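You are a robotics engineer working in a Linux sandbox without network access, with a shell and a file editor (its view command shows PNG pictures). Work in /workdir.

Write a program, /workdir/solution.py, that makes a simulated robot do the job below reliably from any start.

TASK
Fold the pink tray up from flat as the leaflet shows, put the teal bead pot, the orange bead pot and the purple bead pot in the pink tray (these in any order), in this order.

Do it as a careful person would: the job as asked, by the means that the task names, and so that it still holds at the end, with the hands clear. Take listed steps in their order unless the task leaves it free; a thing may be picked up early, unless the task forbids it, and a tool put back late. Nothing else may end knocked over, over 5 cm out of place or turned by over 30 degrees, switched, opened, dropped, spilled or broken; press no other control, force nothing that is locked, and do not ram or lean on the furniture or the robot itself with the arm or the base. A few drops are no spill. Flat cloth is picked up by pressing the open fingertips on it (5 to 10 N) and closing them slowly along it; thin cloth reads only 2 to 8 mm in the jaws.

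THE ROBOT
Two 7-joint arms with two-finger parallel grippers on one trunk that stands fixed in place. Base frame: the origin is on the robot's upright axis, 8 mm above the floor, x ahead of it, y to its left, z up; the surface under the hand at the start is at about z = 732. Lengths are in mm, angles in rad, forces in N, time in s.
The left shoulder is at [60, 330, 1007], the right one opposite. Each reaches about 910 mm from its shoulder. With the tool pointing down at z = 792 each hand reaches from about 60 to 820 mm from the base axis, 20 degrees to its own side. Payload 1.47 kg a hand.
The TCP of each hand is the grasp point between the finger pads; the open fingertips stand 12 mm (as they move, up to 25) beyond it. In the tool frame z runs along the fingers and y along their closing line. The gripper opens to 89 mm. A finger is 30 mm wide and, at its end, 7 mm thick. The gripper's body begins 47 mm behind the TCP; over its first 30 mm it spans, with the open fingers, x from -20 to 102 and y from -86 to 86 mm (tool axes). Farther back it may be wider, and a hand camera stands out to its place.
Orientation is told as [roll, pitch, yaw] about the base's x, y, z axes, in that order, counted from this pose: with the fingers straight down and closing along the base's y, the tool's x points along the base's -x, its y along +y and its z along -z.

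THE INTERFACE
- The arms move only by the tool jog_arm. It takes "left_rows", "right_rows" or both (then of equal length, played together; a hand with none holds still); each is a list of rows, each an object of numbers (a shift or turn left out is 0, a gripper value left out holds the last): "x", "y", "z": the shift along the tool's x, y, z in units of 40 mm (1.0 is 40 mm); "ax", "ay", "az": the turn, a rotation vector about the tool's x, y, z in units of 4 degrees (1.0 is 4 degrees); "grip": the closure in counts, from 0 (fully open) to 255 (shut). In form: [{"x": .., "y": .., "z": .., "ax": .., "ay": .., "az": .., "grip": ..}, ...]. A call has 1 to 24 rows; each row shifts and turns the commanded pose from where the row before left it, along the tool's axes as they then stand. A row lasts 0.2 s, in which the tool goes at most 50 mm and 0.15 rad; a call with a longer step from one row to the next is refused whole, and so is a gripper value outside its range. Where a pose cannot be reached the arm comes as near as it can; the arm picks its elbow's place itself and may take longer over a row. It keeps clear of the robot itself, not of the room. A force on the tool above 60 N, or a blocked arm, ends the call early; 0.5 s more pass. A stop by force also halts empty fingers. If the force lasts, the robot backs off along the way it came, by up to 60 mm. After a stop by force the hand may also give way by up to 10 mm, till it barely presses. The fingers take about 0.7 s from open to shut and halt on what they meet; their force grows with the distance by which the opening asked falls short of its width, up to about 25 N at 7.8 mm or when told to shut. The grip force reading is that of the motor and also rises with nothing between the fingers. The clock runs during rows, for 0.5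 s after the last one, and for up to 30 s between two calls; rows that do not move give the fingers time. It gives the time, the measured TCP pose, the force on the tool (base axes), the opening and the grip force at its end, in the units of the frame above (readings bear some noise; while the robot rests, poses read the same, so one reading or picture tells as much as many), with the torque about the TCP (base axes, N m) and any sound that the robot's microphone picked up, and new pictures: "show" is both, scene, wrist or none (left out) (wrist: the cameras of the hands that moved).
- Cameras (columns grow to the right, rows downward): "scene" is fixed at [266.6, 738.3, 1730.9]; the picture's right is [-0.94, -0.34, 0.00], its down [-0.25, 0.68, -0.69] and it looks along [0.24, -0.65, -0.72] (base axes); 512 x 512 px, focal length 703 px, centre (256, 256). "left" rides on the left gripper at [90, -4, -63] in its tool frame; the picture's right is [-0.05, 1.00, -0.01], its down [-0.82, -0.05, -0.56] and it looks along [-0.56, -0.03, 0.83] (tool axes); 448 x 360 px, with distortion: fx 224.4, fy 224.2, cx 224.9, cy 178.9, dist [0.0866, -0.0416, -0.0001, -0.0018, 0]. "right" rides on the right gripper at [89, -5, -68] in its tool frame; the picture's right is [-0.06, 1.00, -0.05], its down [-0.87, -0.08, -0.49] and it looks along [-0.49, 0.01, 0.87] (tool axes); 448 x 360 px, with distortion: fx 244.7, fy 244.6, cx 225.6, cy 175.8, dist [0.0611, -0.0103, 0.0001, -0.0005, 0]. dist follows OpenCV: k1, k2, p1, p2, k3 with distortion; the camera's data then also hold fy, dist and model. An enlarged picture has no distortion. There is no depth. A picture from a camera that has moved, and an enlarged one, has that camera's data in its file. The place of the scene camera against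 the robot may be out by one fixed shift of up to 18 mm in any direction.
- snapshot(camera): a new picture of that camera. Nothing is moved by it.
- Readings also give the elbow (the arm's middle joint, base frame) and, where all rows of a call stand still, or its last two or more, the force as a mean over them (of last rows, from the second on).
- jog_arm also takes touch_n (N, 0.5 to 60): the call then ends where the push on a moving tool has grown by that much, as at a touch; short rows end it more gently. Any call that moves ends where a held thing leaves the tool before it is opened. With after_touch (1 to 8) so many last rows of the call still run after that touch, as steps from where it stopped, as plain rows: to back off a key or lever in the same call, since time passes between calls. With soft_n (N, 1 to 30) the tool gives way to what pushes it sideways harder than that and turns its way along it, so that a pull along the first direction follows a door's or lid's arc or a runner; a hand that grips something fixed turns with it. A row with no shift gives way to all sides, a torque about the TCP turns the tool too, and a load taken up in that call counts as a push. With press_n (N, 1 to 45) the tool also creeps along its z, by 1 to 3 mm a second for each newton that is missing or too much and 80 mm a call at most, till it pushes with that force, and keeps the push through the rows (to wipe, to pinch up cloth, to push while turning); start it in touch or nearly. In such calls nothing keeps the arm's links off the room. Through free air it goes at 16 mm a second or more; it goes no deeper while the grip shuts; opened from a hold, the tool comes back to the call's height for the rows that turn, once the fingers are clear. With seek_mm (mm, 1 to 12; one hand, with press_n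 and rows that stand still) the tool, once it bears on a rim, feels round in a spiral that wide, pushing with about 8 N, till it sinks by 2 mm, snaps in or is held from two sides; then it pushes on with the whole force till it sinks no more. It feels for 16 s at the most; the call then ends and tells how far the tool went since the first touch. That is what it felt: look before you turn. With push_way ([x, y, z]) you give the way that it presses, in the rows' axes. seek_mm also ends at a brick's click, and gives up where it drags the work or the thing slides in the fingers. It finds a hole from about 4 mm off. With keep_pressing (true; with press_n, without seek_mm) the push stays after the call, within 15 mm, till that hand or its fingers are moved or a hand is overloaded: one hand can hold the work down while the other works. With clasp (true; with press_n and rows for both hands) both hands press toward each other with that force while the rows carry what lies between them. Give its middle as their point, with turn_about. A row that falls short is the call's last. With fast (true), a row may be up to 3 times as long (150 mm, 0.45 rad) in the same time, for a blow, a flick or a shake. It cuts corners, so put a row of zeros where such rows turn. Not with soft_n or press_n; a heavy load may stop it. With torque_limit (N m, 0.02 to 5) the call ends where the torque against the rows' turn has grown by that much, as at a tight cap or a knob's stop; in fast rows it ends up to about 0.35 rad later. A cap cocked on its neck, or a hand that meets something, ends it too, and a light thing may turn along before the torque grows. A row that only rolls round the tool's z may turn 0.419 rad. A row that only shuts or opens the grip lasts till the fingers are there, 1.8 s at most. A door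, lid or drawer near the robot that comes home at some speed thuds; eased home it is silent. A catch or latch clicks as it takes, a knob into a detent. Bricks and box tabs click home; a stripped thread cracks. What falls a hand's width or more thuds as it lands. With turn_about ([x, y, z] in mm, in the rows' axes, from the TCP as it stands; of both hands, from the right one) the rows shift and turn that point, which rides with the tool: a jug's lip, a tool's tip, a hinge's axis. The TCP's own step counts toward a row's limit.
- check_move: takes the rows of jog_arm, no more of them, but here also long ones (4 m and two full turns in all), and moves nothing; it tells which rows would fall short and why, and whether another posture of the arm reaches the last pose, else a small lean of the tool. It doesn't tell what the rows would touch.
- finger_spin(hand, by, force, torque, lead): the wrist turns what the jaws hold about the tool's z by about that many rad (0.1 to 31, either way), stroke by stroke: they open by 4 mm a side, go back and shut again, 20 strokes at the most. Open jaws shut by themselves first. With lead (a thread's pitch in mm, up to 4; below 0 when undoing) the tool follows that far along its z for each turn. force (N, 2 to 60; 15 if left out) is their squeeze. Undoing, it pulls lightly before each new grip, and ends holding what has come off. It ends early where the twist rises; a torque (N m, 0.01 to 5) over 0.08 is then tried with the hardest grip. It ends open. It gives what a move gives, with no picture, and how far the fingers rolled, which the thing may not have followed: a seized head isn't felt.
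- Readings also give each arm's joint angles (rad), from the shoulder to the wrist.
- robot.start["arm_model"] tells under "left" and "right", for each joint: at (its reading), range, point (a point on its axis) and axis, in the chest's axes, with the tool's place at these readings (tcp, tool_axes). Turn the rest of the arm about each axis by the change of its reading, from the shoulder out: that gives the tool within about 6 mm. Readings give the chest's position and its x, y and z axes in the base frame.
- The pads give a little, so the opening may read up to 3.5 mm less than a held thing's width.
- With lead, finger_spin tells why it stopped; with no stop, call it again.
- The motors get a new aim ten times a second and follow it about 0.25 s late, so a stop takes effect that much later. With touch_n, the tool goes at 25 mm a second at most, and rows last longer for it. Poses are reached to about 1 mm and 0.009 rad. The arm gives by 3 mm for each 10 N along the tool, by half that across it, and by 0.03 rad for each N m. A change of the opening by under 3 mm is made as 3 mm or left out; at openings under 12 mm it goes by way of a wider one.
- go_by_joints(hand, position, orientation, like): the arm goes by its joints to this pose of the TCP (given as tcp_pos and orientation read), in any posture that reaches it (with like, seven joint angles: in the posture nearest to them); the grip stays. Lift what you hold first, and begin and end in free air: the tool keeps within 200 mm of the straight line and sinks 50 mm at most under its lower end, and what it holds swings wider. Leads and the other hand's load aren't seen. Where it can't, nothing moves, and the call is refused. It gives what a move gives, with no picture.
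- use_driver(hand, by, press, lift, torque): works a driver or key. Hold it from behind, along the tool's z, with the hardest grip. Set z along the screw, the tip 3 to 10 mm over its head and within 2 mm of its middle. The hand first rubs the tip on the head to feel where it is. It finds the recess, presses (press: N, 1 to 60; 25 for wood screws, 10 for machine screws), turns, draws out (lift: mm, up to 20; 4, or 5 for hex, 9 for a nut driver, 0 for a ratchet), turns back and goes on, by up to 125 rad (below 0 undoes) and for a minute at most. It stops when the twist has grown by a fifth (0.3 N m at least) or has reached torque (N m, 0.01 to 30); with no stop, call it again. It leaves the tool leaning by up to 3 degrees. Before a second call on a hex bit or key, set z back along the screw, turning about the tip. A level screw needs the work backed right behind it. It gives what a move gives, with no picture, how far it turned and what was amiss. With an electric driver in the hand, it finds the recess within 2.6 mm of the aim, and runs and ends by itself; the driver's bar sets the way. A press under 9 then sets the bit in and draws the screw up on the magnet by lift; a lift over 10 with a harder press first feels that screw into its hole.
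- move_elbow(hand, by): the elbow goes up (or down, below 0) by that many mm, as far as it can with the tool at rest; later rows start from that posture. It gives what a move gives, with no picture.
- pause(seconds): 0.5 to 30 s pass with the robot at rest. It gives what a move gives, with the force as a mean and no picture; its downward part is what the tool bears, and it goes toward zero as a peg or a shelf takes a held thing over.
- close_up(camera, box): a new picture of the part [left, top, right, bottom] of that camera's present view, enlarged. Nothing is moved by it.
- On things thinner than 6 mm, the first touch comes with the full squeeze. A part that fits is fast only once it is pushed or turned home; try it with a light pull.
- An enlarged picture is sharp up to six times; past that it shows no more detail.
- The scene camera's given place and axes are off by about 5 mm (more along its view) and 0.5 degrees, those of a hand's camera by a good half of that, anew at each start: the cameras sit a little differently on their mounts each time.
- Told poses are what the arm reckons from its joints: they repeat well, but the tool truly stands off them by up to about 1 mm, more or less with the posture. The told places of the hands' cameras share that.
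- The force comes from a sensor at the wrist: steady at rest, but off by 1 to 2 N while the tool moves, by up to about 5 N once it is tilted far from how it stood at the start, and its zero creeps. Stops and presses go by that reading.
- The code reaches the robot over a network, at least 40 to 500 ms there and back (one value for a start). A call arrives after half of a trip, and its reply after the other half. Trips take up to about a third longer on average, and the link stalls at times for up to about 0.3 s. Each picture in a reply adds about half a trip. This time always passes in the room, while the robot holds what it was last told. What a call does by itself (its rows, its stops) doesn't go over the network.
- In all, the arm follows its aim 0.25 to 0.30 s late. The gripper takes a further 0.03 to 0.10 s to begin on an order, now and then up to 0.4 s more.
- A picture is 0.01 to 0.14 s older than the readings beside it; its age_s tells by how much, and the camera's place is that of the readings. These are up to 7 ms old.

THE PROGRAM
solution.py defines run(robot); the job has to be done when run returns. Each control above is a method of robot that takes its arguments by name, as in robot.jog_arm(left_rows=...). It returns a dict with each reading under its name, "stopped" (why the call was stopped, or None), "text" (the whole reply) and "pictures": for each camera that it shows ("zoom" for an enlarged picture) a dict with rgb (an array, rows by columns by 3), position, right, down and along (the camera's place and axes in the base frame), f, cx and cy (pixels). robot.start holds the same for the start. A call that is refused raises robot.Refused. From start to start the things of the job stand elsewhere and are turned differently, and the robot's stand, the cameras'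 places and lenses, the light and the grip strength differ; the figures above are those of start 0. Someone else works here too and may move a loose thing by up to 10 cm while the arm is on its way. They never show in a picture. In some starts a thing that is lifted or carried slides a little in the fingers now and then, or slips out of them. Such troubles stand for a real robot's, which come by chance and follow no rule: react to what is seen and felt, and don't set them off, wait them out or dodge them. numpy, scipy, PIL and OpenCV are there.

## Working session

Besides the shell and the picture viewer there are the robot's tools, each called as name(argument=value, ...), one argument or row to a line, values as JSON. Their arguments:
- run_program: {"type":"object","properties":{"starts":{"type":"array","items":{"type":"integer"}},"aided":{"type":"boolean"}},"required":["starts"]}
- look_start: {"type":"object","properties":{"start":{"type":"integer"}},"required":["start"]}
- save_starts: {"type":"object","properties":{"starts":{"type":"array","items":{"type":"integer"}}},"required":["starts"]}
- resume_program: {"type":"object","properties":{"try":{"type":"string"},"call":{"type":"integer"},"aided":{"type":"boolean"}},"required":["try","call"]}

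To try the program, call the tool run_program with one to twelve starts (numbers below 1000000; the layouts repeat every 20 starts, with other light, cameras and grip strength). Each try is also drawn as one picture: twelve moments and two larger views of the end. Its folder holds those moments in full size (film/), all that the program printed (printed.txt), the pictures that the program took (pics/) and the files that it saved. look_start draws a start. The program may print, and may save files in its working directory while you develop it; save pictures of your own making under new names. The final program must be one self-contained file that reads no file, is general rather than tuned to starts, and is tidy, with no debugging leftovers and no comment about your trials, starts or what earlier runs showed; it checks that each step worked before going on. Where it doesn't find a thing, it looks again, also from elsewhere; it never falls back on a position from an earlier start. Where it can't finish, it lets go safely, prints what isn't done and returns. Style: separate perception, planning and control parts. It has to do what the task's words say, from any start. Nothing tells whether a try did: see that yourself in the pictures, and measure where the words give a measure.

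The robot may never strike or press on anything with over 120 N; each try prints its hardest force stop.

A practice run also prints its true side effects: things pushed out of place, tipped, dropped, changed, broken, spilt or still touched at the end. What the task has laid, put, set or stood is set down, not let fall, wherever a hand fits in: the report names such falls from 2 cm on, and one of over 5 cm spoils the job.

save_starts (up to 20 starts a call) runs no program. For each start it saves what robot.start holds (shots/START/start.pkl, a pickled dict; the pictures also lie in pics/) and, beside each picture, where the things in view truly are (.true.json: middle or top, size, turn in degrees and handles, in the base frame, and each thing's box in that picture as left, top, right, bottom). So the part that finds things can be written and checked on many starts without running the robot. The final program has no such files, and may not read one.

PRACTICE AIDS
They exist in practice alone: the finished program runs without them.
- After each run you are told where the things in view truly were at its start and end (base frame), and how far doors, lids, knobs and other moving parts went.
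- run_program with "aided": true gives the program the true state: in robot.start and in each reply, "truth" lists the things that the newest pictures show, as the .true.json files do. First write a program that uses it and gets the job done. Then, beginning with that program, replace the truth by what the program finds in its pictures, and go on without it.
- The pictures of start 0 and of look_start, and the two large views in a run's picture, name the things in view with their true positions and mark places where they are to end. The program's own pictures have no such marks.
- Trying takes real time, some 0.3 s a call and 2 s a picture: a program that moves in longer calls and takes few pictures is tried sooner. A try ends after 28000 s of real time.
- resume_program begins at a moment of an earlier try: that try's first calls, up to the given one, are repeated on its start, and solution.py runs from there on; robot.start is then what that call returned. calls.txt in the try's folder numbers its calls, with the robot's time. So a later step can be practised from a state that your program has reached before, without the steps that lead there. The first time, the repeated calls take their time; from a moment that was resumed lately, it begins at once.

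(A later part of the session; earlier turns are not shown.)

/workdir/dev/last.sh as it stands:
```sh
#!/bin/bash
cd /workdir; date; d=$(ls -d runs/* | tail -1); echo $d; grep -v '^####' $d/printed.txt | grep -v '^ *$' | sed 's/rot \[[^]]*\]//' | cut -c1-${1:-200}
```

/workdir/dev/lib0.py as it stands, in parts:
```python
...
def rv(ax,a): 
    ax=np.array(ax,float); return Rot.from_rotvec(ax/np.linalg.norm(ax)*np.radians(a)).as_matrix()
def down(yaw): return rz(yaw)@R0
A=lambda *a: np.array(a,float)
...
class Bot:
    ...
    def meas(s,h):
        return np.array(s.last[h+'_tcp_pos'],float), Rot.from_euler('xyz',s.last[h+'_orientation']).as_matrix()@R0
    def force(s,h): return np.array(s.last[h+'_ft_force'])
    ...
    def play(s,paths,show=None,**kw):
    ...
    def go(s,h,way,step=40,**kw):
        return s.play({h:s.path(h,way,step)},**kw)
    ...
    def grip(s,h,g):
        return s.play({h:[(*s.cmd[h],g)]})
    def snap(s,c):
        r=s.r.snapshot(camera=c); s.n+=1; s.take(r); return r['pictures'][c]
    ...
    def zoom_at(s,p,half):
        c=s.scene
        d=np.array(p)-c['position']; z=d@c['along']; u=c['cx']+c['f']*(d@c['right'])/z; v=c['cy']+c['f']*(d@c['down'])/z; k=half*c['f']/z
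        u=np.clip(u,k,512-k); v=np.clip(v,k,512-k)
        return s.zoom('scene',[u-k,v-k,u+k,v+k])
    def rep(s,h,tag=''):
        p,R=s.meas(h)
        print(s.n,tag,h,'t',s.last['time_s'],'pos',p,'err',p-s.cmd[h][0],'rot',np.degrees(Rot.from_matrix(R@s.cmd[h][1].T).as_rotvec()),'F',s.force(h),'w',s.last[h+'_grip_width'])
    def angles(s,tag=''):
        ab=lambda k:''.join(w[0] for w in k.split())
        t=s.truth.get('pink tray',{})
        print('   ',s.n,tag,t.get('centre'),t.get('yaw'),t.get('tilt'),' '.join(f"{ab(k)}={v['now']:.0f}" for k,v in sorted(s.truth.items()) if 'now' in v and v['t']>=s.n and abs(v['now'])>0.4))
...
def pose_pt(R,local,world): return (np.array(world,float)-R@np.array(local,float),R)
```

run_program(
  starts=[4],
  aided=true,
)

```text
start 4: the program ran to its end; ended at 164 s after 78 calls; force stops 0; side effects: gift tray is still touched; gift tray back is still touched; picture: runs/008_start4/film.png
truly, at the start (base frame, mm): pink tray middle [485.0, 154.0, 743.0], turned -90.0 degrees; bead pot middle [376.0, -142.0, 773.0], turned -54.0 degrees; pink tray inside top [489.0, 154.0, 744.0], turned -90.0 degrees; bead pot middle [452.0, -140.0, 773.0], turned -89.0 degrees; bead pot middle [544.0, -145.0, 773.0], turned -119.0 degrees; pot board middle [456.0, -133.0, 748.0], turned -90.0 degrees; pink tray front wall middle [403.0, 154.0, 743.0], turned to -0.0 degrees (shut 90.0, open 0.0); pink tray left front ear middle [404.0, 273.0, 743.0], turned to -0.0 degrees (shut 90.0, open 0.0); pink tray left outer wall middle [484.0, 273.0, 743.0], turned to 0.0 degrees (shut 90.0, open 0.0); pink tray right front ear middle [405.0, 35.0, 743.0], turned to -0.0 degrees (shut 90.0, open 0.0); pink tray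 back wall middle [566.0, 154.0, 743.0], turned to -0.0 degrees (shut 90.0, open 0.0); pink tray right outer wall middle [485.0, 35.0, 743.0], turned to 0.0 degrees (shut 90.0, open 0.0); pink tray left wall top middle [484.0, 298.0, 743.0], turned to -0.0 degrees (shut 90.0, open 0.0); pink tray right wall top middle [485.0, 10.0, 743.0], turned to -0.0 degrees (shut 90.0, open 0.0); pink tray left inner wall middle [484.0, 323.0, 743.0], turned to -0.0 degrees (shut 90.0, open 0.0); pink tray left back ear middle [564.0, 273.0, 743.0], turned to 0.0 degrees (shut 90.0, open 0.0)
truly, at the end (base frame, mm): pink tray middle [488.0, 157.0, 743.0], turned -89.0 degrees; pink tray inside top [492.0, 157.0, 744.0], turned -89.0 degrees; bead pot middle [452.0, -140.0, 773.0], turned -89.0 degrees; bead pot middle [544.0, -145.0, 773.0], turned -119.0 degrees; pink tray back wall middle [569.0, 158.0, 744.0], turned to 0.9 degrees (shut 90.0, open 0.0); pink tray front wall middle [406.0, 156.0, 744.0], turned to 0.8 degrees (shut 90.0, open 0.0); pink tray right back ear middle [569.0, 39.0, 744.0], turned to 0.0 degrees (shut 90.0, open 0.0); pink tray right outer wall middle [489.0, 38.0, 743.0], turned to 0.0 degrees (shut 90.0, open 0.0); pink tray right front ear middle [409.0, 37.0, 744.0], turned to -0.0 degrees (shut 90.0, open 0.0); pink tray right wall top middle [489.0, 12.0, 743.0], turned to -0.0 degrees (shut 90.0, open 0.0); pink tray right inner wall middle [490.0, -13.0, 743.0], turned to -0.0 degrees (shut 90.0, open 0.0); pink tray left front ear middle [406.0, 274.0, 744.0], turned to -0.0 degrees (shut 90.0, open 0.0); pink tray left back ear middle [566.0, 276.0, 744.0], turned to 0.0 degrees (shut 90.0, open 0.0); pink tray left outer wall middle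 [486.0, 276.0, 743.0], turned to 0.0 degrees (shut 90.0, open 0.0); pink tray left wall top middle [486.0, 301.0, 743.0], turned to -0.0 degrees (shut 90.0, open 0.0); gift tray leaflet middle [730.0, 208.0, 875.0], turned -94.0 degrees
truly, parts that move: pink tray front wall turns from 90 (shut) to 0 (open) degrees: -0 at the start, -0 to 0.9 on the way, 0.8 at the end; pink tray left front ear turns from 90 (shut) to 0 (open) degrees: -0 at the start, -0 to -0 on the way, -0 at the end; pink tray left outer wall turns from 90 (shut) to 0 (open) degrees: 0 at the start, 0 to 0 on the way, 0 at the end; pink tray right front ear turns from 90 (shut) to 0 (open) degrees: -0 at the start, -0 to -0 on the way, -0 at the end; pink tray back wall turns from 90 (shut) to 0 (open) degrees: -0 at the start, -0 to 0.9 on the way, 0.9 at the end; pink tray right outer wall turns from 90 (shut) to 0 (open) degrees: 0 at the start, 0 to 0 on the way, 0 at the end; pink tray left wall top turns from 90 (shut) to 0 (open) degrees: -0 at the start, -0 to -0 on the way, -0 at the end; pink tray right wall top turns from 90 (shut) to 0 (open) degrees: -0 at the start, -0 to -0 on the way, -0 at the end
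```

```bash
/workdir/dev/last.sh
```

```text
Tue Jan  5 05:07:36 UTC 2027
runs/008_start4
joints left [ 0.39 -0.33  0.    2.58  0.    0.89  0.39] 0.0 [0.401, -0.332, -0.016, 2.58, -0.003, 0.894, 0.386] None
joints right [0.71 0.56 0.   1.47 0.   1.12 1.49] 0.0 [0.717, 0.56, -0.016, 1.468, 0.007, 1.117, 1.489] None
7  right t 28.5 pos [536.5 116.7 770.6] err [ 1.92  1.28 -7.55]  F [-7.  -6.  19.5] w 0.0
8  left t 30.1 pos [358.4 135.1 786.5] err [-0.7  0.1 -0.5]  F [-0.4  0.2  0.6] w 0.0
10 down left t 32.8 pos [360.4 134.6 766.6] err [ 0.3 -0.4  0.1]  F [-0.3  1.1  2.2] w 0.0
11 d0.5 left t 34.4 pos [363.8 134.1 766.6] err [-1.8 -0.9  0.1]  F [-2.9  0.   4.3] w 0.0
12 up left t 36.4 pos [368.3 134.4 781.5] err [-0.04 -0.6  -0.56]  F [-0.4 -0.1  0.2] w 0.0
    13  [486.0, 155.0, 743.0] -90.0 0 
15 down left t 39.8 pos [359.2 134.9 766.6] err [-0.9 -0.1  0.1]  F [-0.6 -0.3  0.8] w 0.0
16 d1.0 left t 41.4 pos [365.3 134.8 766.6] err [-0.8 -0.2  0.1]  F [-1.8 -0.4  3.3] w 0.0
17 up left t 43.4 pos [368.2 135.1 781.4] err [-0.61  0.1  -0.49]  F [-0.4 -0.2  0.1] w 0.0
    18  [486.0, 155.0, 743.0] -90.0 0 
20 down left t 46.8 pos [359.9 134.4 766.5] err [-0.2 -0.6  0. ]  F [-0.1  0.   0.8] w 0.0
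21 d1.5 left t 48.6 pos [365.8 134.6 766.4] err [-0.8 -0.4 -0.1]  F [-2.  -0.5  3.6] w 0.0
22 up left t 50.6 pos [369.1 134.3 781.1] err [-0.18 -0.7  -0.62]  F [-0.2 -0.5  0.4] w 0.0
    23  [486.0, 155.0, 743.0] -90.0 0 
25 down left t 54.0 pos [359.4 134.6 766.6] err [-0.7 -0.4  0.1]  F [-0.8  0.   2. ] w 0.0
26 d2.0 left t 55.7 pos [365.8 134.8 766.7] err [-1.3 -0.2  0.2]  F [-2.6 -0.2  3.2] w 0.0
27 up left t 57.8 pos [369.5 134.9 781.2] err [-0.25 -0.1  -0.35]  F [-0.2 -0.1  0.2] w 0.0
    28  [486.0, 155.0, 743.0] -90.0 0 
30 down left t 61.4 pos [360.  134.7 766.6] err [-0.1 -0.3  0.1]  F [0.1 0.5 2. ] w 0.0
31 d2.5 left t 63.2 pos [365.9 134.9 766.7] err [-1.7 -0.1  0.2]  F [-2.4 -0.3  4. ] w 0.0
32 up left t 65.1 pos [369.6 134.8 781.2] err [-0.62 -0.2  -0.18]  F [ 0.  -0.1  0.1] w 0.0
    33  [486.0, 156.0, 743.0] -90.0 0 
35 down left t 68.6 pos [360.1 134.9 766.6] err [ 0.  -0.1  0.1]  F [-0.9  0.3  1.5] w 0.0
36 d3.0 left t 70.3 pos [366.8 134.7 766.5] err [-1.3 -0.3  0. ]  F [-2.1  0.   3.2] w 0.0
37 up left t 72.3 pos [369.8 134.9 780.7] err [-0.89 -0.1  -0.51]  F [-0.5  0.3 -0.1] w 0.0
    38  [487.0, 156.0, 743.0] -90.0 0 bw=1 fw=1
    40 free [487.0, 156.0, 743.0] -90.0 0 bw=1 fw=1
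    42 free5 [487.0, 156.0, 743.0] -90.0 0 bw=1 fw=1
44 T45 left t 86.5 pos [377.1 135.2 792. ] err [-0.47  0.2   0.  ]  F [-0.3 -0.2  0. ] w 0.0
    45  [487.0, 156.0, 743.0] -90.0 0 bw=1 fw=1
    47 free [487.0, 156.0, 743.0] -90.0 0 bw=1 fw=1
    49 free5 [487.0, 156.0, 743.0] -90.0 0 bw=1 fw=1
51 T70 left t 101.5 pos [393.3 134.7 792. ] err [-1.07 -0.3   0.  ]  F [-0.5 -0.4  0.3] w 0.0
    52  [487.0, 156.0, 743.0] -90.0 0 bw=1 fw=1
    54 free [487.0, 156.0, 743.0] -90.0 0 bw=1 fw=1
    56 free5 [487.0, 156.0, 743.0] -89.0 0 bw=1 fw=1
58 T90 left t 117.7 pos [409.3 134.6 792.5] err [-0.8 -0.4  0.5]  F [-0.4  0.2  0. ] w 0.0
    59  [487.0, 156.0, 743.0] -89.0 0 bw=1 fw=1
    61 free [487.0, 156.0, 743.0] -89.0 0 bw=1 fw=1
    63 free5 [487.0, 156.0, 743.0] -89.0 0 bw=1 fw=1
65 T105 left t 134.9 pos [415.  135.1 792.2] err [-1.53  0.1   0.2 ]  F [ 0.1 -0.4  0.2] w 0.0
    66  [488.0, 156.0, 743.0] -89.0 0 bw=1 fw=1
    68 free [488.0, 156.0, 743.0] -89.0 0 bw=1 fw=1
    70 free5 [488.0, 156.0, 743.0] -89.0 0 bw=1 fw=1
72 T120 left t 152.7 pos [422.5 135.2 793.2] err [-1.46  0.2   1.2 ]  F [-0.3 -0.4  0.1] w 0.0
    73  [488.0, 157.0, 743.0] -89.0 0 bw=1 fw=1
    75 free [488.0, 157.0, 743.0] -89.0 0 bw=1 fw=1
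    77 free5 [488.0, 157.0, 743.0] -89.0 0 bw=1 fw=1
```

```bash
cd /workdir && cat > dev/e5.py <<'E'
def run(robot):
    b=Bot(robot); b.scene=robot.start['pictures']['scene']
    Z=742; C=A(484.6,154,0)
    b.joints('left',A(360,190,850),down(0))
    b.joints('right',A(530,70,900),down(135))
    b.play({'right':[(*b.cmd['right'],255)],'left':[(*b.cmd['left'],255)]})
    Rh=rv([1,1,0],15)@down(135)
    b.go('right',[pose_pt(Rh,[0,0,25],[530,120,Z+8])])
    b.go('right',[pose_pt(Rh,[0,0,25],[530,120,Z+3])]);b.rep('right')
    b.go('right',[pose_pt(Rh,[0,0,25],[529,119,Z-2])],step=2);b.rep('right')
    b.go('right',[b.cmd['right']]);b.rep('right')
    hx=C[0]-58.5
    R=down(0); loc=A(-15,0,25); Y=135
    b.go('left',[pose_pt(R,loc,[hx-46-6,Y,Z+20])]); b.rep('left')
    for f in (3,4,5,6,8):
        b.go('left',[pose_pt(R,loc,[hx-46-5,Y,Z+4])])
        b.go('left',[pose_pt(R,loc,[hx-46-2,Y,Z-0.5])],step=2); b.rep('left','down')
        r0=46
        arc=lambda a: pose_pt(R,loc,[hx-r0*np.cos(np.radians(a)),Y,Z-0.5+r0*np.sin(np.radians(a))])
        r=b.go('left',[arc(a) for a in (0,0,0,0,0,0,1,2,4,6,9,12,16,20)],step=4,press_n=f,push_way=[-1,0,0]); b.rep('left','up'); b.rep('right')
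        b.cmd['left']=(b.meas('left')[0],R)
        b.snap('left'); b.angles()
        if b.truth['front wall']['now']>10: break
    print(r['text'])
    if b.truth['front wall']['now']<10: print(' '*2500); return
    ang=20
    for target in (20,45,70,90,105,120):
        h=25
        if target>20:
            b.go('left',[pose_pt(R,loc,[hx-55,Y,Z+1.5]),pose_pt(R,loc,[hx-44,Y,Z+1.5]),pose_pt(R,loc,[hx-40,Y,Z+12]),pose_pt(R,loc,[hx-46*np.cos(np.radians(45)),Y,Z+h])],step=4)
            x=-46*np.cos(np.radians(target)) if target<=90 else (h-1)*np.tan(np.radians(target-90))
            b.go('left',[pose_pt(R,loc,[hx+x-1,Y,Z+h])],step=4); b.rep('left','T%d'%target)
            b.snap('left'); b.angles()
        b.go('left',[pose_pt(R,loc,[hx-55,Y,Z+h-8])],step=8)
        b.snap('left'); b.angles('free')
        robot.pause(seconds=5); b.n+=1
        b.snap('left'); b.angles('free5')
    b.zoom_at(A(430,180,760),150)
    print(' '*2500)
E
cat dev/lib0.py dev/e5.py > solution.py
```

```text
(no output)
```

run_program(
  starts=[4],
  aided=true,
)

```text
start 4: the program ran to its end; ended at 56 s after 28 calls; force stops 0; side effects: gift tray is still touched; gift tray front is still touched; picture: runs/009_start4/film.png
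truly, at the start (base frame, mm): pink tray middle [485.0, 154.0, 743.0], turned -90.0 degrees; bead pot middle [376.0, -142.0, 773.0], turned -54.0 degrees; pink tray inside top [489.0, 154.0, 744.0], turned -90.0 degrees; bead pot middle [452.0, -140.0, 773.0], turned -89.0 degrees; bead pot middle [544.0, -145.0, 773.0], turned -119.0 degrees; pot board middle [456.0, -133.0, 748.0], turned -90.0 degrees; pink tray front wall middle [403.0, 154.0, 743.0], turned to -0.0 degrees (shut 90.0, open 0.0); pink tray left front ear middle [404.0, 273.0, 743.0], turned to -0.0 degrees (shut 90.0, open 0.0); pink tray left outer wall middle [484.0, 273.0, 743.0], turned to 0.0 degrees (shut 90.0, open 0.0); pink tray right front ear middle [405.0, 35.0, 743.0], turned to -0.0 degrees (shut 90.0, open 0.0); pink tray back wall middle [566.0, 154.0, 743.0], turned to -0.0 degrees (shut 90.0, open 0.0); pink tray right outer wall middle [485.0, 35.0, 743.0], turned to 0.0 degrees (shut 90.0, open 0.0); pink tray left wall top middle [484.0, 298.0, 743.0], turned to -0.0 degrees (shut 90.0, open 0.0); pink tray right wall top middle [485.0, 10.0, 743.0], turned to -0.0 degrees (shut 90.0, open 0.0); pink tray left inner wall middle [484.0, 323.0, 743.0], turned to -0.0 degrees (shut 90.0, open 0.0); pink tray left back ear middle [564.0, 273.0, 743.0], turned to 0.0 degrees (shut 90.0, open 0.0)
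truly, at the end (base frame, mm): pink tray middle [494.0, 155.0, 747.0], turned -92.0 degrees; pink tray inside top [498.0, 155.0, 748.0], turned -92.0 degrees; bead pot middle [544.0, -145.0, 773.0], turned -119.0 degrees; pink tray front wall middle [413.0, 158.0, 755.0], turned to 4.2 degrees (shut 90.0, open 0.0); pink tray back wall middle [576.0, 153.0, 743.0], turned to 4.0 degrees (shut 90.0, open 0.0); pink tray right back ear middle [571.0, 34.0, 743.0], turned to 0.0 degrees (shut 90.0, open 0.0); pink tray right outer wall middle [491.0, 36.0, 747.0], turned to 0.1 degrees (shut 90.0, open 0.0); pink tray right front ear middle [411.0, 39.0, 755.0], turned to 0.0 degrees (shut 90.0, open 0.0); pink tray right wall top middle [490.0, 11.0, 748.0], turned to -0.0 degrees (shut 90.0, open 0.0); pink tray right inner wall middle [489.0, -14.0, 748.0], turned to -0.0 degrees (shut 90.0, open 0.0); pink tray left front ear middle [418.0, 276.0, 755.0], turned to 0.9 degrees (shut 90.0, open 0.0); pink tray left back ear middle [577.0, 272.0, 743.0], turned to 0.0 degrees (shut 90.0, open 0.0); pink tray left outer wall middle [498.0, 274.0, 747.0], turned to 0.1 degrees (shut 90.0, open 0.0); pink tray left wall top middle [498.0, 300.0, 748.0], turned to -0.0 degrees (shut 90.0, open 0.0); gift tray leaflet middle [730.0, 208.0, 875.0], turned -94.0 degrees; pink tray left inner wall middle [499.0, 324.0, 748.0], turned to -0.0 degrees (shut 90.0, open 0.0)
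truly, parts that move: pink tray front wall turns from 90 (shut) to 0 (open) degrees: -0 at the start, -0 to 4.2 on the way, 4.2 at the end; pink tray left front ear turns from 90 (shut) to 0 (open) degrees: -0 at the start, -0 to 0.9 on the way, 0.9 at the end; pink tray left outer wall turns from 90 (shut) to 0 (open) degrees: 0 at the start, 0 to 0.1 on the way, 0.1 at the end; pink tray right front ear turns from 90 (shut) to 0 (open) degrees: -0 at the start, -0 to 0.3 on the way, 0 at the end; pink tray back wall turns from 90 (shut) to 0 (open) degrees: -0 at the start, -0 to 4.9 on the way, 4 at the end; pink tray right outer wall turns from 90 (shut) to 0 (open) degrees: 0 at the start, 0 to 0.1 on the way, 0.1 at the end; pink tray left wall top turns from 90 (shut) to 0 (open) degrees: -0 at the start, -0 to -0 on the way, -0 at the end; pink tray right wall top turns from 90 (shut) to 0 (open) degrees: -0 at the start, -0 to -0 on the way, -0 at the end
```

```bash
/workdir/dev/last.sh
```

```text
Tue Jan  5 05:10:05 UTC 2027
runs/009_start4
joints left [ 0.44 -0.27  0.    2.7   0.    0.72 -2.71] 0.0 [0.449, -0.276, -0.012, 2.698, -0.005, 0.719, -2.7] None
joints right [0.71 0.56 0.   1.47 0.   1.12 1.49] 0.0 [0.717, 0.56, -0.016, 1.464, 0.012, 1.121, 1.482] None
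5  right t 13.3 pos [534.9 116.5 771.3] err [0.32 1.08 2.15]  F [-1.1 -1.   3.7] w 0.0
6  right t 14.9 pos [534.8 116.5 771. ] err [1.22 2.08 6.85]  F [-1.4 -1.3  9.7] w 0.0
7  right t 16.1 pos [534.8 116.5 771. ] err [1.22 2.08 6.85]  F [-1.5 -1.2  9.8] w 0.0
8  left t 18.4 pos [359.3 135.8 786.9] err [ 0.2  0.8 -0.1]  F [-0.3  0.1  0.3] w 0.0
10 down left t 22.4 pos [362.9 134.9 766.6] err [-0.2 -0.1  0.1]  F [0. 0. 1.] w 0.0
11 up left t 26.2 pos [366.7 135.6 781.4] err [-1.17  0.6  -0.83]  F [-3.7  0.6 -0.4] w 0.0
11  right t 26.2 pos [535.4 116.3 771. ] err [1.82 1.88 6.85]  F [-0.7 -0.9  9.6] w 0.0
    12  [486.0, 155.0, 748.0] -90.0 5 bw=5 fw=2
14 down left t 29.7 pos [364.6 134.6 767.6] err [ 1.5 -0.4  1.1]  F [-0.3 -0.3  0.5] w 0.0
15 up left t 33.5 pos [368.  135.4 781.5] err [ 0.13  0.4  -0.73]  F [-4.9  1.  -0.3] w 0.0
15  right t 33.5 pos [536.4 116.4 771.1] err [2.82 1.98 6.95]  F [ 0.6 -0.6  9. ] w 0.0
    16  [487.0, 155.0, 748.0] -90.0 5 bw=5 fw=2
18 down left t 37.0 pos [365.1 134.3 768.1] err [ 2.  -0.7  1.6]  F [-0.5 -0.1  0.5] w 0.0
19 up left t 40.8 pos [369.9 134.9 782.8] err [ 2.03 -0.1   0.57]  F [-5.2  0.1 -0.1] w 0.0
19  right t 40.8 pos [537.1 116.  771.4] err [3.52 1.58 7.25]  F [ 1.8 -0.2  8.4] w 0.0
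    20  [489.0, 155.0, 748.0] -91.0 5 bw=5 fw=2
22 down left t 44.2 pos [366.  134.5 768. ] err [ 2.9 -0.5  1.5]  F [-0.4  0.   0.8] w 0.0
23 up left t 48.1 pos [371.  135.  781.7] err [ 3.13  0.   -0.53]  F [-6.5  1.2 -0.2] w 0.0
23  right t 48.1 pos [537.6 115.7 771.4] err [4.02 1.28 7.25]  F [ 2.4 -0.4  8.2] w 0.0
    24  [490.0, 155.0, 748.0] -91.0 5 bw=4 fw=3
26 down left t 51.5 pos [366.7 134.  768.4] err [ 3.6 -1.   1.9]  F [-0.5 -0.1  0.4] w 0.0
27 up left t 55.4 pos [375.1 135.5 781.4] err [ 7.23  0.5  -0.83]  F [-8.2  1.1 -0.1] w 0.0
27  right t 55.4 pos [538.4 115.1 771.1] err [4.82 0.68 6.95]  F [ 3.7 -0.4  7.6] w 0.0
    28  [494.0, 155.0, 747.0] -92.0 4 bw=4 fw=4 lfe=1
time_s: 55.4
left_tcp_pos: [375.1, 135.5, 781.4]
left_orientation: [0.004, 0.014, -0.003]
left_ft_force: [-8.2, 1.1, -0.1]
left_torque: [0.07, 0.13, 0.01]
left_grip_width: 0.0
left_finger_force: 22.1
left_joint angles: [0.471, 0.059, 0.08, 2.599, -0.002, 0.497, -2.594]
left_elbow: [119.9, 295.0, 1296.0]
right_tcp_pos: [538.4, 115.1, 771.1]
right_orientation: [-0.014, -0.252, 2.358]
right_ft_force: [3.7, -0.4, 7.6]
right_torque: [-0.04, -0.15, 0.02]
right_grip_width: 0.0
right_finger_force: 22.0
right_joint angles: [0.607, 0.876, 0.098, 1.332, 0.215, 0.962, 1.332]
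right_elbow: [269.1, -177.8, 1154.0]
left joints allow a turn about the tool's z of: [0.349, -5.585]
chest position: [-0.3, -0.1, 1006.9]
chest axes: [[1.0, 0.0, 0.0002], [0.0, 1.0, 0.0], [-0.0002, 0.0, 1.0]]
```

```bash
cd /workdir && sed -i 's/\[530,120,Z+8\]/[508,112,Z+8]/; s/\[530,120,Z+3\]/[508,112,Z+3]/; s/\[529,119,Z-2\]/[507,111,Z-3]/; s/rv(\[1,1,0\],15)/rv([1,1,0],22)/; s/Y=135/Y=125/' dev/e5.py && cat dev/lib0.py dev/e5.py > solution.py
```

```text
(no output)
```

run_program(
  starts=[4],
  aided=true,
)

```text
start 4: the program ran to its end; ended at 138 s after 64 calls; force stops 0; side effects: gift tray is still touched; picture: runs/010_start4/film.png
truly, at the start (base frame, mm): pink tray middle [485.0, 154.0, 743.0], turned -90.0 degrees; bead pot middle [376.0, -142.0, 773.0], turned -54.0 degrees; pink tray inside top [489.0, 154.0, 744.0], turned -90.0 degrees; bead pot middle [452.0, -140.0, 773.0], turned -89.0 degrees; bead pot middle [544.0, -145.0, 773.0], turned -119.0 degrees; pot board middle [456.0, -133.0, 748.0], turned -90.0 degrees; pink tray front wall middle [403.0, 154.0, 743.0], turned to -0.0 degrees (shut 90.0, open 0.0); pink tray left front ear middle [404.0, 273.0, 743.0], turned to -0.0 degrees (shut 90.0, open 0.0); pink tray left outer wall middle [484.0, 273.0, 743.0], turned to 0.0 degrees (shut 90.0, open 0.0); pink tray right front ear middle [405.0, 35.0, 743.0], turned to -0.0 degrees (shut 90.0, open 0.0); pink tray back wall middle [566.0, 154.0, 743.0], turned to -0.0 degrees (shut 90.0, open 0.0); pink tray right outer wall middle [485.0, 35.0, 743.0], turned to 0.0 degrees (shut 90.0, open 0.0); pink tray left wall top middle [484.0, 298.0, 743.0], turned to -0.0 degrees (shut 90.0, open 0.0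); pink tray right wall top middle [485.0, 10.0, 743.0], turned to -0.0 degrees (shut 90.0, open 0.0); pink tray left inner wall middle [484.0, 323.0, 743.0], turned to -0.0 degrees (shut 90.0, open 0.0); pink tray left back ear middle [564.0, 273.0, 743.0], turned to 0.0 degrees (shut 90.0, open 0.0)
truly, at the end (base frame, mm): pink tray middle [489.0, 156.0, 743.0], turned -91.0 degrees; pink tray inside top [493.0, 156.0, 744.0], turned -91.0 degrees; bead pot middle [452.0, -140.0, 773.0], turned -89.0 degrees; bead pot middle [544.0, -145.0, 773.0], turned -119.0 degrees; pink tray front wall middle [408.0, 157.0, 743.0], turned to 0.0 degrees (shut 90.0, open 0.0); pink tray back wall middle [571.0, 154.0, 744.0], turned to 0.7 degrees (shut 90.0, open 0.0); pink tray right outer wall middle [487.0, 37.0, 743.0], turned to 0.0 degrees (shut 90.0, open 0.0); pink tray right back ear middle [567.0, 35.0, 744.0], turned to 0.0 degrees (shut 90.0, open 0.0); pink tray right wall top middle [486.0, 12.0, 743.0], turned to -0.0 degrees (shut 90.0, open 0.0); pink tray right front ear middle [407.0, 39.0, 743.0], turned to 0.0 degrees (shut 90.0, open 0.0); pink tray right inner wall middle [486.0, -13.0, 743.0], turned to -0.0 degrees (shut 90.0, open 0.0); pink tray left front ear middle [411.0, 276.0, 743.0], turned to 0.0 degrees (shut 90.0, open 0.0); pink tray left outer wall middle [492.0, 275.0, 743.0], turned to -0.0 degrees (shut 90.0, open 0.0); pink tray left back ear middle [571.0, 273.0, 744.0], turned to 0.0 degrees (shut 90.0, open 0.0); pink tray left wall top middle [492.0, 300.0, 743.0], turned to 0.0 degrees (shut 90.0, open 0.0); pink tray left inner wall middle [493.0, 325.0, 743.0], turned to -0.0 degrees (shut 90.0, open 0.0)
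truly, parts that move: pink tray front wall turns from 90 (shut) to 0 (open) degrees: -0 at the start, -0 to 13.3 on the way, 0 at the end; pink tray left front ear turns from 90 (shut) to 0 (open) degrees: -0 at the start, -0 to -0 on the way, 0 at the end; pink tray left outer wall turns from 90 (shut) to 0 (open) degrees: 0 at the start, 0 to 0 on the way, -0 at the end; pink tray right front ear turns from 90 (shut) to 0 (open) degrees: -0 at the start, -0 to -0 on the way, 0 at the end; pink tray back wall turns from 90 (shut) to 0 (open) degrees: -0 at the start, -0 to 0.7 on the way, 0.7 at the end; pink tray right outer wall turns from 90 (shut) to 0 (open) degrees: 0 at the start, 0 to 0 on the way, 0 at the end; pink tray left wall top turns from 90 (shut) to 0 (open) degrees: -0 at the start, -0 to -0 on the way, 0 at the end; pink tray right wall top turns from 90 (shut) to 0 (open) degrees: -0 at the start, -0 to -0 on the way, -0 at the end
```

```bash
/workdir/dev/last.sh | grep -v '^left\|^right\|^chest'
```

```text
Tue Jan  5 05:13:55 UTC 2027
runs/010_start4
joints left [ 0.44 -0.27  0.    2.7   0.    0.72 -2.71] 0.0 [0.449, -0.276, -0.012, 2.698, -0.005, 0.719, -2.7] None
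joints right [0.71 0.56 0.   1.47 0.   1.12 1.49] 0.0 [0.717, 0.56, -0.016, 1.464, 0.012, 1.121, 1.482] None
5  right t 13.3 pos [515.  105.7 772.1] err [0.38 0.32 3.92]  F [-2.3 -1.8  4.9] w 0.0
6  right t 15.1 pos [515.2 105.9 771.7] err [1.58 1.52 9.52]  F [-4.7 -3.8 13.8] w 0.0
7  right t 16.3 pos [515.2 105.9 771.7] err [1.58 1.52 9.52]  F [-4.7 -4.  14. ] w 0.0
8  left t 17.9 pos [358.8 124.2 786.8] err [-0.3 -0.8 -0.2]  F [-0.3 -0.1  0.4] w 0.0
10 down left t 20.7 pos [362.7 125.3 766.6] err [-0.4  0.3  0.1]  F [-0.3 -0.1  0.5] w 0.0
11 up left t 24.5 pos [372.7 125.3 782.3] err [4.83 0.3  0.07]  F [-0.2  0.   0.3] w 0.0
11  right t 24.5 pos [516.  106.  771.6] err [2.38 1.62 9.42]  F [-2.5 -2.4 12.9] w 0.0
    12  [486.0, 155.0, 743.0] -90.0 0 fw=1
14 down left t 27.8 pos [362.7 124.2 766.6] err [-0.4 -0.8  0.1]  F [-0.3 -0.3  0.4] w 0.0
15 up left t 31.6 pos [371.9 124.2 782.2] err [ 4.03 -0.8  -0.03]  F [-0.5  0.   0.3] w 0.0
15  right t 31.6 pos [516.5 106.  771.6] err [2.88 1.62 9.42]  F [-1.5 -1.7 12.1] w 0.0
    16  [487.0, 155.0, 743.0] -90.0 0 
18 down left t 35.3 pos [362.7 125.7 766.7] err [-0.4  0.7  0.2]  F [-0.2 -0.4  0.7] w 0.0
19 up left t 39.0 pos [375.7 125.  782.8] err [7.83 0.   0.57]  F [-0.4  0.4  0.3] w 0.0
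19  right t 39.0 pos [516.9 106.1 772. ] err [3.28 1.72 9.82]  F [-1.1 -1.6 12. ] w 0.0
    20  [487.0, 155.0, 743.0] -90.0 0 fw=1
22 down left t 42.5 pos [362.8 125.3 766.7] err [-0.3  0.3  0.2]  F [-0.4 -0.1  0.3] w 0.0
23 up left t 46.2 pos [370.6 127.  778.7] err [ 2.73  2.   -3.53]  F [-6.2  0.5 -1.3] w 0.0
23  right t 46.2 pos [517.6 106.  772. ] err [3.98 1.62 9.82]  F [ 1.  -0.3 11.3] w 0.0
    24  [489.0, 156.0, 744.0] -91.0 1 bw=1 fw=13
time_s: 46.2
    26 free [489.0, 156.0, 743.0] -91.0 0 bw=1
    28 free5 [489.0, 156.0, 743.0] -91.0 0 bw=1
30 T45 left t 60.4 pos [381.5 123.  794.6] err [ 3.93 -2.    2.6 ]  F [-0.4  0.1  0.1] w 0.0
    31  [489.0, 156.0, 743.0] -91.0 0 bw=1
    33 free [489.0, 156.0, 743.0] -91.0 0 bw=1
    35 free5 [489.0, 156.0, 743.0] -91.0 0 bw=1
37 T70 left t 75.4 pos [398.1 123.9 794.4] err [ 3.73 -1.1   2.4 ]  F [-0.2 -0.2  0.2] w 0.0
    38  [489.0, 156.0, 743.0] -91.0 0 bw=1
    40 free [489.0, 156.0, 743.0] -91.0 0 bw=1
    42 free5 [489.0, 156.0, 743.0] -91.0 0 bw=1
44 T90 left t 91.8 pos [413.5 123.5 794.1] err [ 3.4 -1.5  2.1]  F [-0.2 -0.4  0.6] w 0.0
    45  [489.0, 156.0, 743.0] -91.0 0 bw=1
    47 free [489.0, 156.0, 743.0] -91.0 0 bw=1
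    49 free5 [489.0, 156.0, 743.0] -91.0 0 bw=1
51 T105 left t 108.8 pos [421.2 123.4 794.3] err [ 4.67 -1.6   2.3 ]  F [-0.5 -0.1  0.1] w 0.0
    52  [489.0, 156.0, 743.0] -91.0 0 bw=1
    54 free [489.0, 156.0, 743.0] -91.0 0 bw=1
    56 free5 [489.0, 156.0, 743.0] -91.0 0 bw=1
58 T120 left t 126.3 pos [427.6 123.7 793.4] err [ 3.64 -1.3   1.4 ]  F [-0.6 -0.5  0.2] w 0.0
    59  [489.0, 156.0, 743.0] -91.0 0 bw=1
    61 free [489.0, 156.0, 743.0] -91.0 0 bw=1
    63 free5 [489.0, 156.0, 743.0] -91.0 0 bw=1
```

```bash
cd /workdir && cat >> dev/lib0.py <<'E'
def _sync(s,h):
    s.cmd[h]=s.meas(h)
Bot.sync=_sync
E
cat > dev/e6.py <<'E'
def run(robot):
    b=Bot(robot); b.scene=robot.start['pictures']['scene']
    Z=742; C=A(484.6,154,0)
    b.joints('left',A(360,190,850),down(0))
    b.joints('right',A(530,70,900),down(135))
    b.play({'right':[(*b.cmd['right'],255)],'left':[(*b.cmd['left'],255)]})
    Rh=rv([1,1,0],25)@down(135)
    b.go('right',[pose_pt(Rh,[0,0,25],[508,112,Z+10])])
    b.go('right',[pose_pt(Rh,[0,0,25],[505,109,Z-4])],step=4);b.rep('right')
    hx=C[0]-58.5
    R=down(0); loc=A(-15,0,25); Y=118
    b.go('left',[pose_pt(R,loc,[hx-46-6,Y,Z+20])]); b.rep('left')
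    for f in (8,10,12):
        b.go('left',[pose_pt(R,loc,[hx-46-12,Y,Z+10])]); b.sync('left')
        b.go('left',[pose_pt(R,loc,[hx-46-5,Y,Z+2]),pose_pt(R,loc,[hx-46-2,Y,Z-0.5])],step=3); b.rep('left','down')
        r0=46
        arc=lambda a: pose_pt(R,loc,[hx-r0*np.cos(np.radians(a)),Y,Z-0.5+r0*np.sin(np.radians(a))])
        r=b.go('left',[arc(a) for a in (0,0,0,0,0,0,1,2,4,6,9,12,16,20,24,28)],step=4,press_n=f,push_way=[-1,0,0]); b.rep('left','up'); b.rep('right')
        b.snap('left'); b.angles()
        if b.truth['front wall']['now']>10: break
    if b.truth['front wall']['now']<10: print(' '*2500); return
    b.sync('left')
    h=22
    for target in (45,70,90,105,120,135):
        hx=b.truth['front wall']['pivot'][0]
        x=-46*np.cos(np.radians(target)) if target<=90 else (h-1)*np.tan(np.radians(target-90))
        b.go('left',[pose_pt(R,loc,[hx-33,Y,Z+h]),pose_pt(R,loc,[hx+x-1,Y,Z+h])],step=4); b.rep('left','T%d'%target)
        b.snap('left'); b.angles()
        b.go('left',[pose_pt(R,loc,[hx-33,Y,Z+h]),pose_pt(R,loc,[hx-42,Y,Z+5]),pose_pt(R,loc,[hx-55,Y,Z+5])],step=6)
        b.snap('left'); b.angles('free'); b.sync('left')
        robot.pause(seconds=5); b.n+=1
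        b.snap('left'); b.angles('free5')
        b.go('left',[pose_pt(R,loc,[hx-42,Y,Z+4])],step=4)
    b.zoom_at(A(430,180,760),150)
    print(' '*2500)
E
cat dev/lib0.py dev/e6.py > solution.py
```

```text
(no output)
```

run_program(
  starts=[4],
  aided=true,
)

```text
start 4: the program ran to its end; ended at 40 s after 18 calls; force stops 0; side effects: gift tray is still touched; picture: runs/011_start4/film.png
truly, at the start (base frame, mm): pink tray middle [485.0, 154.0, 743.0], turned -90.0 degrees; bead pot middle [376.0, -142.0, 773.0], turned -54.0 degrees; pink tray inside top [489.0, 154.0, 744.0], turned -90.0 degrees; bead pot middle [452.0, -140.0, 773.0], turned -89.0 degrees; bead pot middle [544.0, -145.0, 773.0], turned -119.0 degrees; pot board middle [456.0, -133.0, 748.0], turned -90.0 degrees; pink tray front wall middle [403.0, 154.0, 743.0], turned to -0.0 degrees (shut 90.0, open 0.0); pink tray left front ear middle [404.0, 273.0, 743.0], turned to -0.0 degrees (shut 90.0, open 0.0); pink tray left outer wall middle [484.0, 273.0, 743.0], turned to 0.0 degrees (shut 90.0, open 0.0); pink tray right front ear middle [405.0, 35.0, 743.0], turned to -0.0 degrees (shut 90.0, open 0.0); pink tray back wall middle [566.0, 154.0, 743.0], turned to -0.0 degrees (shut 90.0, open 0.0); pink tray right outer wall middle [485.0, 35.0, 743.0], turned to 0.0 degrees (shut 90.0, open 0.0); pink tray left wall top middle [484.0, 298.0, 743.0], turned to -0.0 degrees (shut 90.0, open 0.0); pink tray right wall top middle [485.0, 10.0, 743.0], turned to -0.0 degrees (shut 90.0, open 0.0); pink tray left inner wall middle [484.0, 323.0, 743.0], turned to -0.0 degrees (shut 90.0, open 0.0); pink tray left back ear middle [564.0, 273.0, 743.0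], turned to 0.0 degrees (shut 90.0, open 0.0)
truly, at the end (base frame, mm): pink tray middle [495.0, 154.0, 743.0], turned -91.0 degrees; pink tray inside top [499.0, 154.0, 744.0], turned -91.0 degrees; bead pot middle [544.0, -145.0, 773.0], turned -119.0 degrees; pink tray front wall middle [413.0, 157.0, 744.0], turned to 1.0 degrees (shut 90.0, open 0.0); pink tray right outer wall middle [492.0, 36.0, 743.0], turned to 0.0 degrees (shut 90.0, open 0.0); pink tray back wall middle [577.0, 152.0, 743.0], turned to 0.0 degrees (shut 90.0, open 0.0); pink tray right back ear middle [572.0, 34.0, 743.0], turned to 0.0 degrees (shut 90.0, open 0.0); pink tray right front ear middle [412.0, 38.0, 744.0], turned to 0.0 degrees (shut 90.0, open 0.0); pink tray right wall top middle [491.0, 10.0, 743.0], turned to 0.0 degrees (shut 90.0, open 0.0); pink tray right inner wall middle [491.0, -15.0, 743.0], turned to 0.0 degrees (shut 90.0, open 0.0); pink tray left front ear middle [418.0, 275.0, 744.0], turned to 0.0 degrees (shut 90.0, open 0.0); pink tray left outer wall middle [498.0, 273.0, 743.0], turned to 0.0 degrees (shut 90.0, open 0.0); pink tray left back ear middle [578.0, 271.0, 743.0], turned to 0.0 degrees (shut 90.0, open 0.0); pink tray left wall top middle [499.0, 299.0, 743.0], turned to -0.0 degrees (shut 90.0, open 0.0); pink tray left inner wall middle [499.0, 324.0, 743.0], turned to -0.0 degrees (shut 90.0, open 0.0); gift tray leaflet middle [730.0, 208.0, 875.0], turned -94.0 degrees
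truly, parts that move: pink tray front wall turns from 90 (shut) to 0 (open) degrees: -0 at the start, -0 to 1 on the way, 1 at the end; pink tray left front ear turns from 90 (shut) to 0 (open) degrees: -0 at the start, -0 to -0 on the way, 0 at the end; pink tray left outer wall turns from 90 (shut) to 0 (open) degrees: 0 at the start, 0 to 0 on the way, 0 at the end; pink tray right front ear turns from 90 (shut) to 0 (open) degrees: -0 at the start, -0 to -0 on the way, 0 at the end; pink tray back wall turns from 90 (shut) to 0 (open) degrees: -0 at the start, -0 to -0 on the way, 0 at the end; pink tray right outer wall turns from 90 (shut) to 0 (open) degrees: 0 at the start, 0 to 0 on the way, 0 at the end; pink tray left wall top turns from 90 (shut) to 0 (open) degrees: -0 at the start, -0 to -0 on the way, -0 at the end; pink tray right wall top turns from 90 (shut) to 0 (open) degrees: -0 at the start, -0 to -0 on the way, 0 at the end
```

```bash
/workdir/dev/last.sh | grep -v '^left\|^right\|^chest'
```

```text
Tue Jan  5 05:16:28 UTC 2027
runs/011_start4
joints left [ 0.44 -0.27  0.    2.7   0.    0.72 -2.71] 0.0 [0.449, -0.276, -0.012, 2.698, -0.005, 0.719, -2.7] None
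joints right [0.71 0.56 0.   1.47 0.   1.12 1.49] 0.0 [0.717, 0.56, -0.016, 1.464, 0.012, 1.121, 1.482] None
5  right t 13.2 pos [514.9 104.1 771.9] err [ 2.43  2.57 11.24]  F [-2.6 -1.5 15.4] w 0.0
6  left t 14.9 pos [358.8 117.3 786.6] err [-0.3 -0.7 -0.4]  F [-0.1 -0.2  0.6] w 0.0
8 down left t 18.2 pos [363.8 118.1 766.6] err [0.7 0.1 0.1]  F [-0.1  0.5  0.4] w 0.0
9 up left t 22.4 pos [384.5 118.8 788.2] err [14.02  0.8   0.1 ]  F [-0.3  0.1  0.2] w 0.0
9  right t 22.4 pos [516.8 103.4 771.8] err [ 4.33  1.87 11.14]  F [ 0.3 -1.  14.5] w 0.0
    10  [488.0, 154.0, 743.0] -90.0 0 fw=0
12 down left t 26.5 pos [362.6 118.6 766.6] err [-0.5  0.6  0.1]  F [0.  0.1 0.4] w 0.0
13 up left t 30.6 pos [384.4 118.4 788.4] err [13.92  0.4   0.3 ]  F [-0.5 -0.1  0.3] w 0.0
13  right t 30.6 pos [517.9 102.8 771.7] err [ 5.43  1.27 11.04]  F [ 1.8 -0.5 13.6] w 0.0
    14  [491.0, 154.0, 743.0] -91.0 0 
16 down left t 34.7 pos [363.1 117.9 766.7] err [ 0.  -0.1  0.2]  F [-1.  -0.3  2.2] w 0.0
17 up left t 38.9 pos [396.8 118.1 788. ] err [26.32  0.1  -0.1 ]  F [-0.4  0.2  0.5] w 0.0
17  right t 38.9 pos [518.8 102.3 772. ] err [ 6.33  0.77 11.34]  F [ 2.9 -0.8 13.2] w 0.0
    18  [495.0, 154.0, 743.0] -91.0 0 fw=1
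```

```bash
cd /workdir && cat > dev/e7.py <<'E'
def run(robot):
    b=Bot(robot); b.scene=robot.start['pictures']['scene']
    Z=742
    b.joints('left',A(450,420,850),down(90))
    b.grip('left',255)
    def probe(R,loc,xy,tag):
        b.go('left',[pose_pt(R,loc,[*xy,Z+15])])
        b.go('left',[pose_pt(R,loc,[*xy,Z+3]),pose_pt(R,loc,[*xy,Z-3])],step=4)
        p,RR=b.meas('left'); print(tag,(p+RR@loc)-A(*xy,Z),b.force('left'),b.last['left_torque'])
        b.go('left',[pose_pt(R,loc,[*xy,Z+15])])
    probe(down(90),A(0,0,25),(450,325),'card')
    probe(down(90),A(0,0,25),(450,370),'table')
    for t in (0,5,10,20,30,45,-5,-10,-20,-30):
        R=down(90)@rv([0,1,0],t)
        loc=min((A(15,0,25),A(-15,0,25)),key=lambda l:(R@l)[2])
        probe(R,loc,(450,420),'side %d %s'%(t,loc))
    for t in (5,10,20,30,40,-10,-20,-30,-40):
        R=down(90)@rv([1,0,0],t)
        loc=min((A(0,6,25),A(0,-6,25)),key=lambda l:(R@l)[2])
        probe(R,loc,(450,420),'outer %d %s'%(t,loc))
    print(' '*2500)
E
cat dev/lib0.py dev/e7.py > solution.py
```

```text
(no output)
```

run_program(
  starts=[4],
)

```text
start 4: the program ran to its end; ended at 105 s after 65 calls; force stops 0; side effects: none; picture: runs/012_start4/film.png
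truly, at the start (base frame, mm): pink tray middle [485.0, 154.0, 743.0], turned -90.0 degrees; bead pot middle [376.0, -142.0, 773.0], turned -54.0 degrees; pink tray inside top [489.0, 154.0, 744.0], turned -90.0 degrees; bead pot middle [452.0, -140.0, 773.0], turned -89.0 degrees; bead pot middle [544.0, -145.0, 773.0], turned -119.0 degrees; pot board middle [456.0, -133.0, 748.0], turned -90.0 degrees; pink tray front wall middle [403.0, 154.0, 743.0], turned to -0.0 degrees (shut 90.0, open 0.0); pink tray left front ear middle [404.0, 273.0, 743.0], turned to -0.0 degrees (shut 90.0, open 0.0); pink tray left outer wall middle [484.0, 273.0, 743.0], turned to 0.0 degrees (shut 90.0, open 0.0); pink tray right front ear middle [405.0, 35.0, 743.0], turned to -0.0 degrees (shut 90.0, open 0.0); pink tray back wall middle [566.0, 154.0, 743.0], turned to -0.0 degrees (shut 90.0, open 0.0); pink tray right outer wall middle [485.0, 35.0, 743.0], turned to 0.0 degrees (shut 90.0, open 0.0); pink tray left wall top middle [484.0, 298.0, 743.0], turned to -0.0 degrees (shut 90.0, open 0.0); pink tray right wall top middle [485.0, 10.0, 743.0], turned to -0.0 degrees (shut 90.0, open 0.0); pink tray left inner wall middle [484.0, 323.0, 743.0], turned to -0.0 degrees (shut 90.0, open 0.0); pink tray left back ear middle [564.0, 273.0, 743.0], turned to 0.0 degrees (shut 90.0, open 0.0)
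truly, at the end (base frame, mm): pink tray middle [485.0, 154.0, 743.0], turned -90.0 degrees; bead pot middle [376.0, -142.0, 773.0], turned -54.0 degrees; pink tray inside top [489.0, 154.0, 744.0], turned -90.0 degrees; bead pot middle [452.0, -140.0, 773.0], turned -89.0 degrees; bead pot middle [544.0, -145.0, 773.0], turned -119.0 degrees; pink tray left inner wall middle [484.0, 323.0, 743.0], turned to 0.0 degrees (shut 90.0, open 0.0); pink tray left wall top middle [484.0, 298.0, 743.0], turned to -0.0 degrees (shut 90.0, open 0.0); pink tray left outer wall middle [484.0, 273.0, 743.0], turned to -0.0 degrees (shut 90.0, open 0.0); pink tray left front ear middle [404.0, 273.0, 743.0], turned to 0.0 degrees (shut 90.0, open 0.0); pink tray left back ear middle [564.0, 273.0, 743.0], turned to -0.0 degrees (shut 90.0, open 0.0); pink tray front wall middle [403.0, 154.0, 743.0], turned to 0.0 degrees (shut 90.0, open 0.0); pink tray back wall middle [566.0, 154.0, 743.0], turned to -0.0 degrees (shut 90.0, open 0.0); pot board middle [456.0, -133.0, 748.0], turned -90.0 degrees; brooch back middle [760.0, 547.0, 779.0], turned -38.0 degrees; steel bench block middle [760.0, 547.0, 756.0], turned -38.0 degrees; gift tray leaflet middle [730.0, 208.0, 875.0], turned -94.0 degrees
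truly, parts that move: pink tray front wall turns from 90 (shut) to 0 (open) degrees: -0 at the start, -0 to -0 on the way, 0 at the end; pink tray left front ear turns from 90 (shut) to 0 (open) degrees: -0 at the start, -0 to -0 on the way, 0 at the end; pink tray left outer wall turns from 90 (shut) to 0 (open) degrees: 0 at the start, 0 to 0 on the way, -0 at the end; pink tray right front ear turns from 90 (shut) to 0 (open) degrees: -0 at the start, -0 to -0 on the way, 0 at the end; pink tray back wall turns from 90 (shut) to 0 (open) degrees: -0 at the start, -0 to -0 on the way, -0 at the end; pink tray right outer wall turns from 90 (shut) to 0 (open) degrees: 0 at the start, 0 to 0 on the way, 0 at the end; pink tray left wall top turns from 90 (shut) to 0 (open) degrees: -0 at the start, -0 to -0 on the way, -0 at the end; pink tray right wall top turns from 90 (shut) to 0 (open) degrees: -0 at the start, -0 to -0 on the way, -0 at the end
```

```bash
/workdir/dev/last.sh | grep -v '^left\|^right\|^chest'
```

```text
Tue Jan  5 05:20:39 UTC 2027
runs/012_start4
joints left [-0.23 -0.04  0.    2.46  0.    0.72 -1.8 ] 0.0 [-0.199, -0.042, -0.03, 2.459, 0.002, 0.728, -1.799] None
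card [ 0.23 -0.05  1.1 ] [-4.1 -0.1 10.1] [0.01, 0.09, 0.0]
table [-0.35 -0.   -0.4 ] [-3.1 -0.5  7.8] [0.06, 0.02, 0.03]
side 0 [15.  0. 25.] [-0.33 -0.1  -0.4 ] [-2.9 -1.   7.3] [0.08, -0.01, 0.03]
side 5 [-15.   0.  25.] [ 0.12  0.   -0.34] [-2.8 -0.3  7. ] [0.05, 0.01, 0.02]
side 10 [-15.   0.  25.] [-0.11  0.33 -0.39] [-3.4 -0.8  8.1] [0.08, -0.01, 0.03]
side 20 [-15.   0.  25.] [ 0.24 -0.01 -0.49] [-3.7 -0.6  7.4] [0.03, 0.0, 0.04]
side 30 [-15.   0.  25.] [ 0.15 -0.2  -0.25] [-3.7 -1.2  8. ] [0.05, 0.01, 0.06]
side 45 [-15.   0.  25.] [-0.11 -0.02 -0.17] [-4.  -1.   7.9] [-0.11, -0.04, 0.11]
side -5 [15.  0. 25.] [ 0.14 -0.23 -0.33] [-3.  -0.5  8.2] [-0.11, 0.08, -0.01]
side -10 [15.  0. 25.] [ 0.08  0.03 -0.31] [-2.8 -0.5  7.3] [-0.06, 0.06, -0.03]
side -20 [15.  0. 25.] [-0.05 -0.1  -0.51] [-3.6  0.2  8.8] [-0.13, 0.08, 0.0]
side -30 [15.  0. 25.] [-0.07 -0.34 -0.45] [-3.3  0.   8.8] [-0.04, 0.13, 0.03]
outer 5 [ 0.  6. 25.] [ 0.05 -0.06 -0.63] [-3.  -0.7  7.8] [-0.01, 0.0, 0.0]
outer 10 [ 0.  6. 25.] [ 0.07  0.1  -0.66] [-2.9 -0.8  6.7] [0.01, 0.02, 0.01]
outer 20 [ 0.  6. 25.] [-0.29 -0.32 -1.14] [-2.2 -1.   8.8] [0.03, 0.06, 0.01]
outer 30 [ 0.  6. 25.] [-0.01 -0.1  -1.03] [-3.3 -0.9  9. ] [-0.05, -0.05, 0.05]
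outer 40 [ 0.  6. 25.] [ 0.16 -0.24 -1.06] [-1.9 -0.3  7.3] [-0.01, -0.08, 0.01]
outer -10 [ 0. -6. 25.] [-0.07  0.3  -0.76] [-4.2 -1.   9.4] [0.0, -0.05, 0.04]
outer -20 [ 0. -6. 25.] [ 0.44  0.1  -0.75] [-3.8 -0.8  9. ] [-0.02, -0.03, 0.0]
outer -30 [ 0. -6. 25.] [ 0.71 -0.2  -0.96] [-3.3 -0.2  8.7] [0.02, 0.06, 0.05]
outer -40 [ 0. -6. 25.] [-0.16 -0.01 -1.06] [-3.8 -0.1 11.2] [-0.04, 0.01, 0.03]
```

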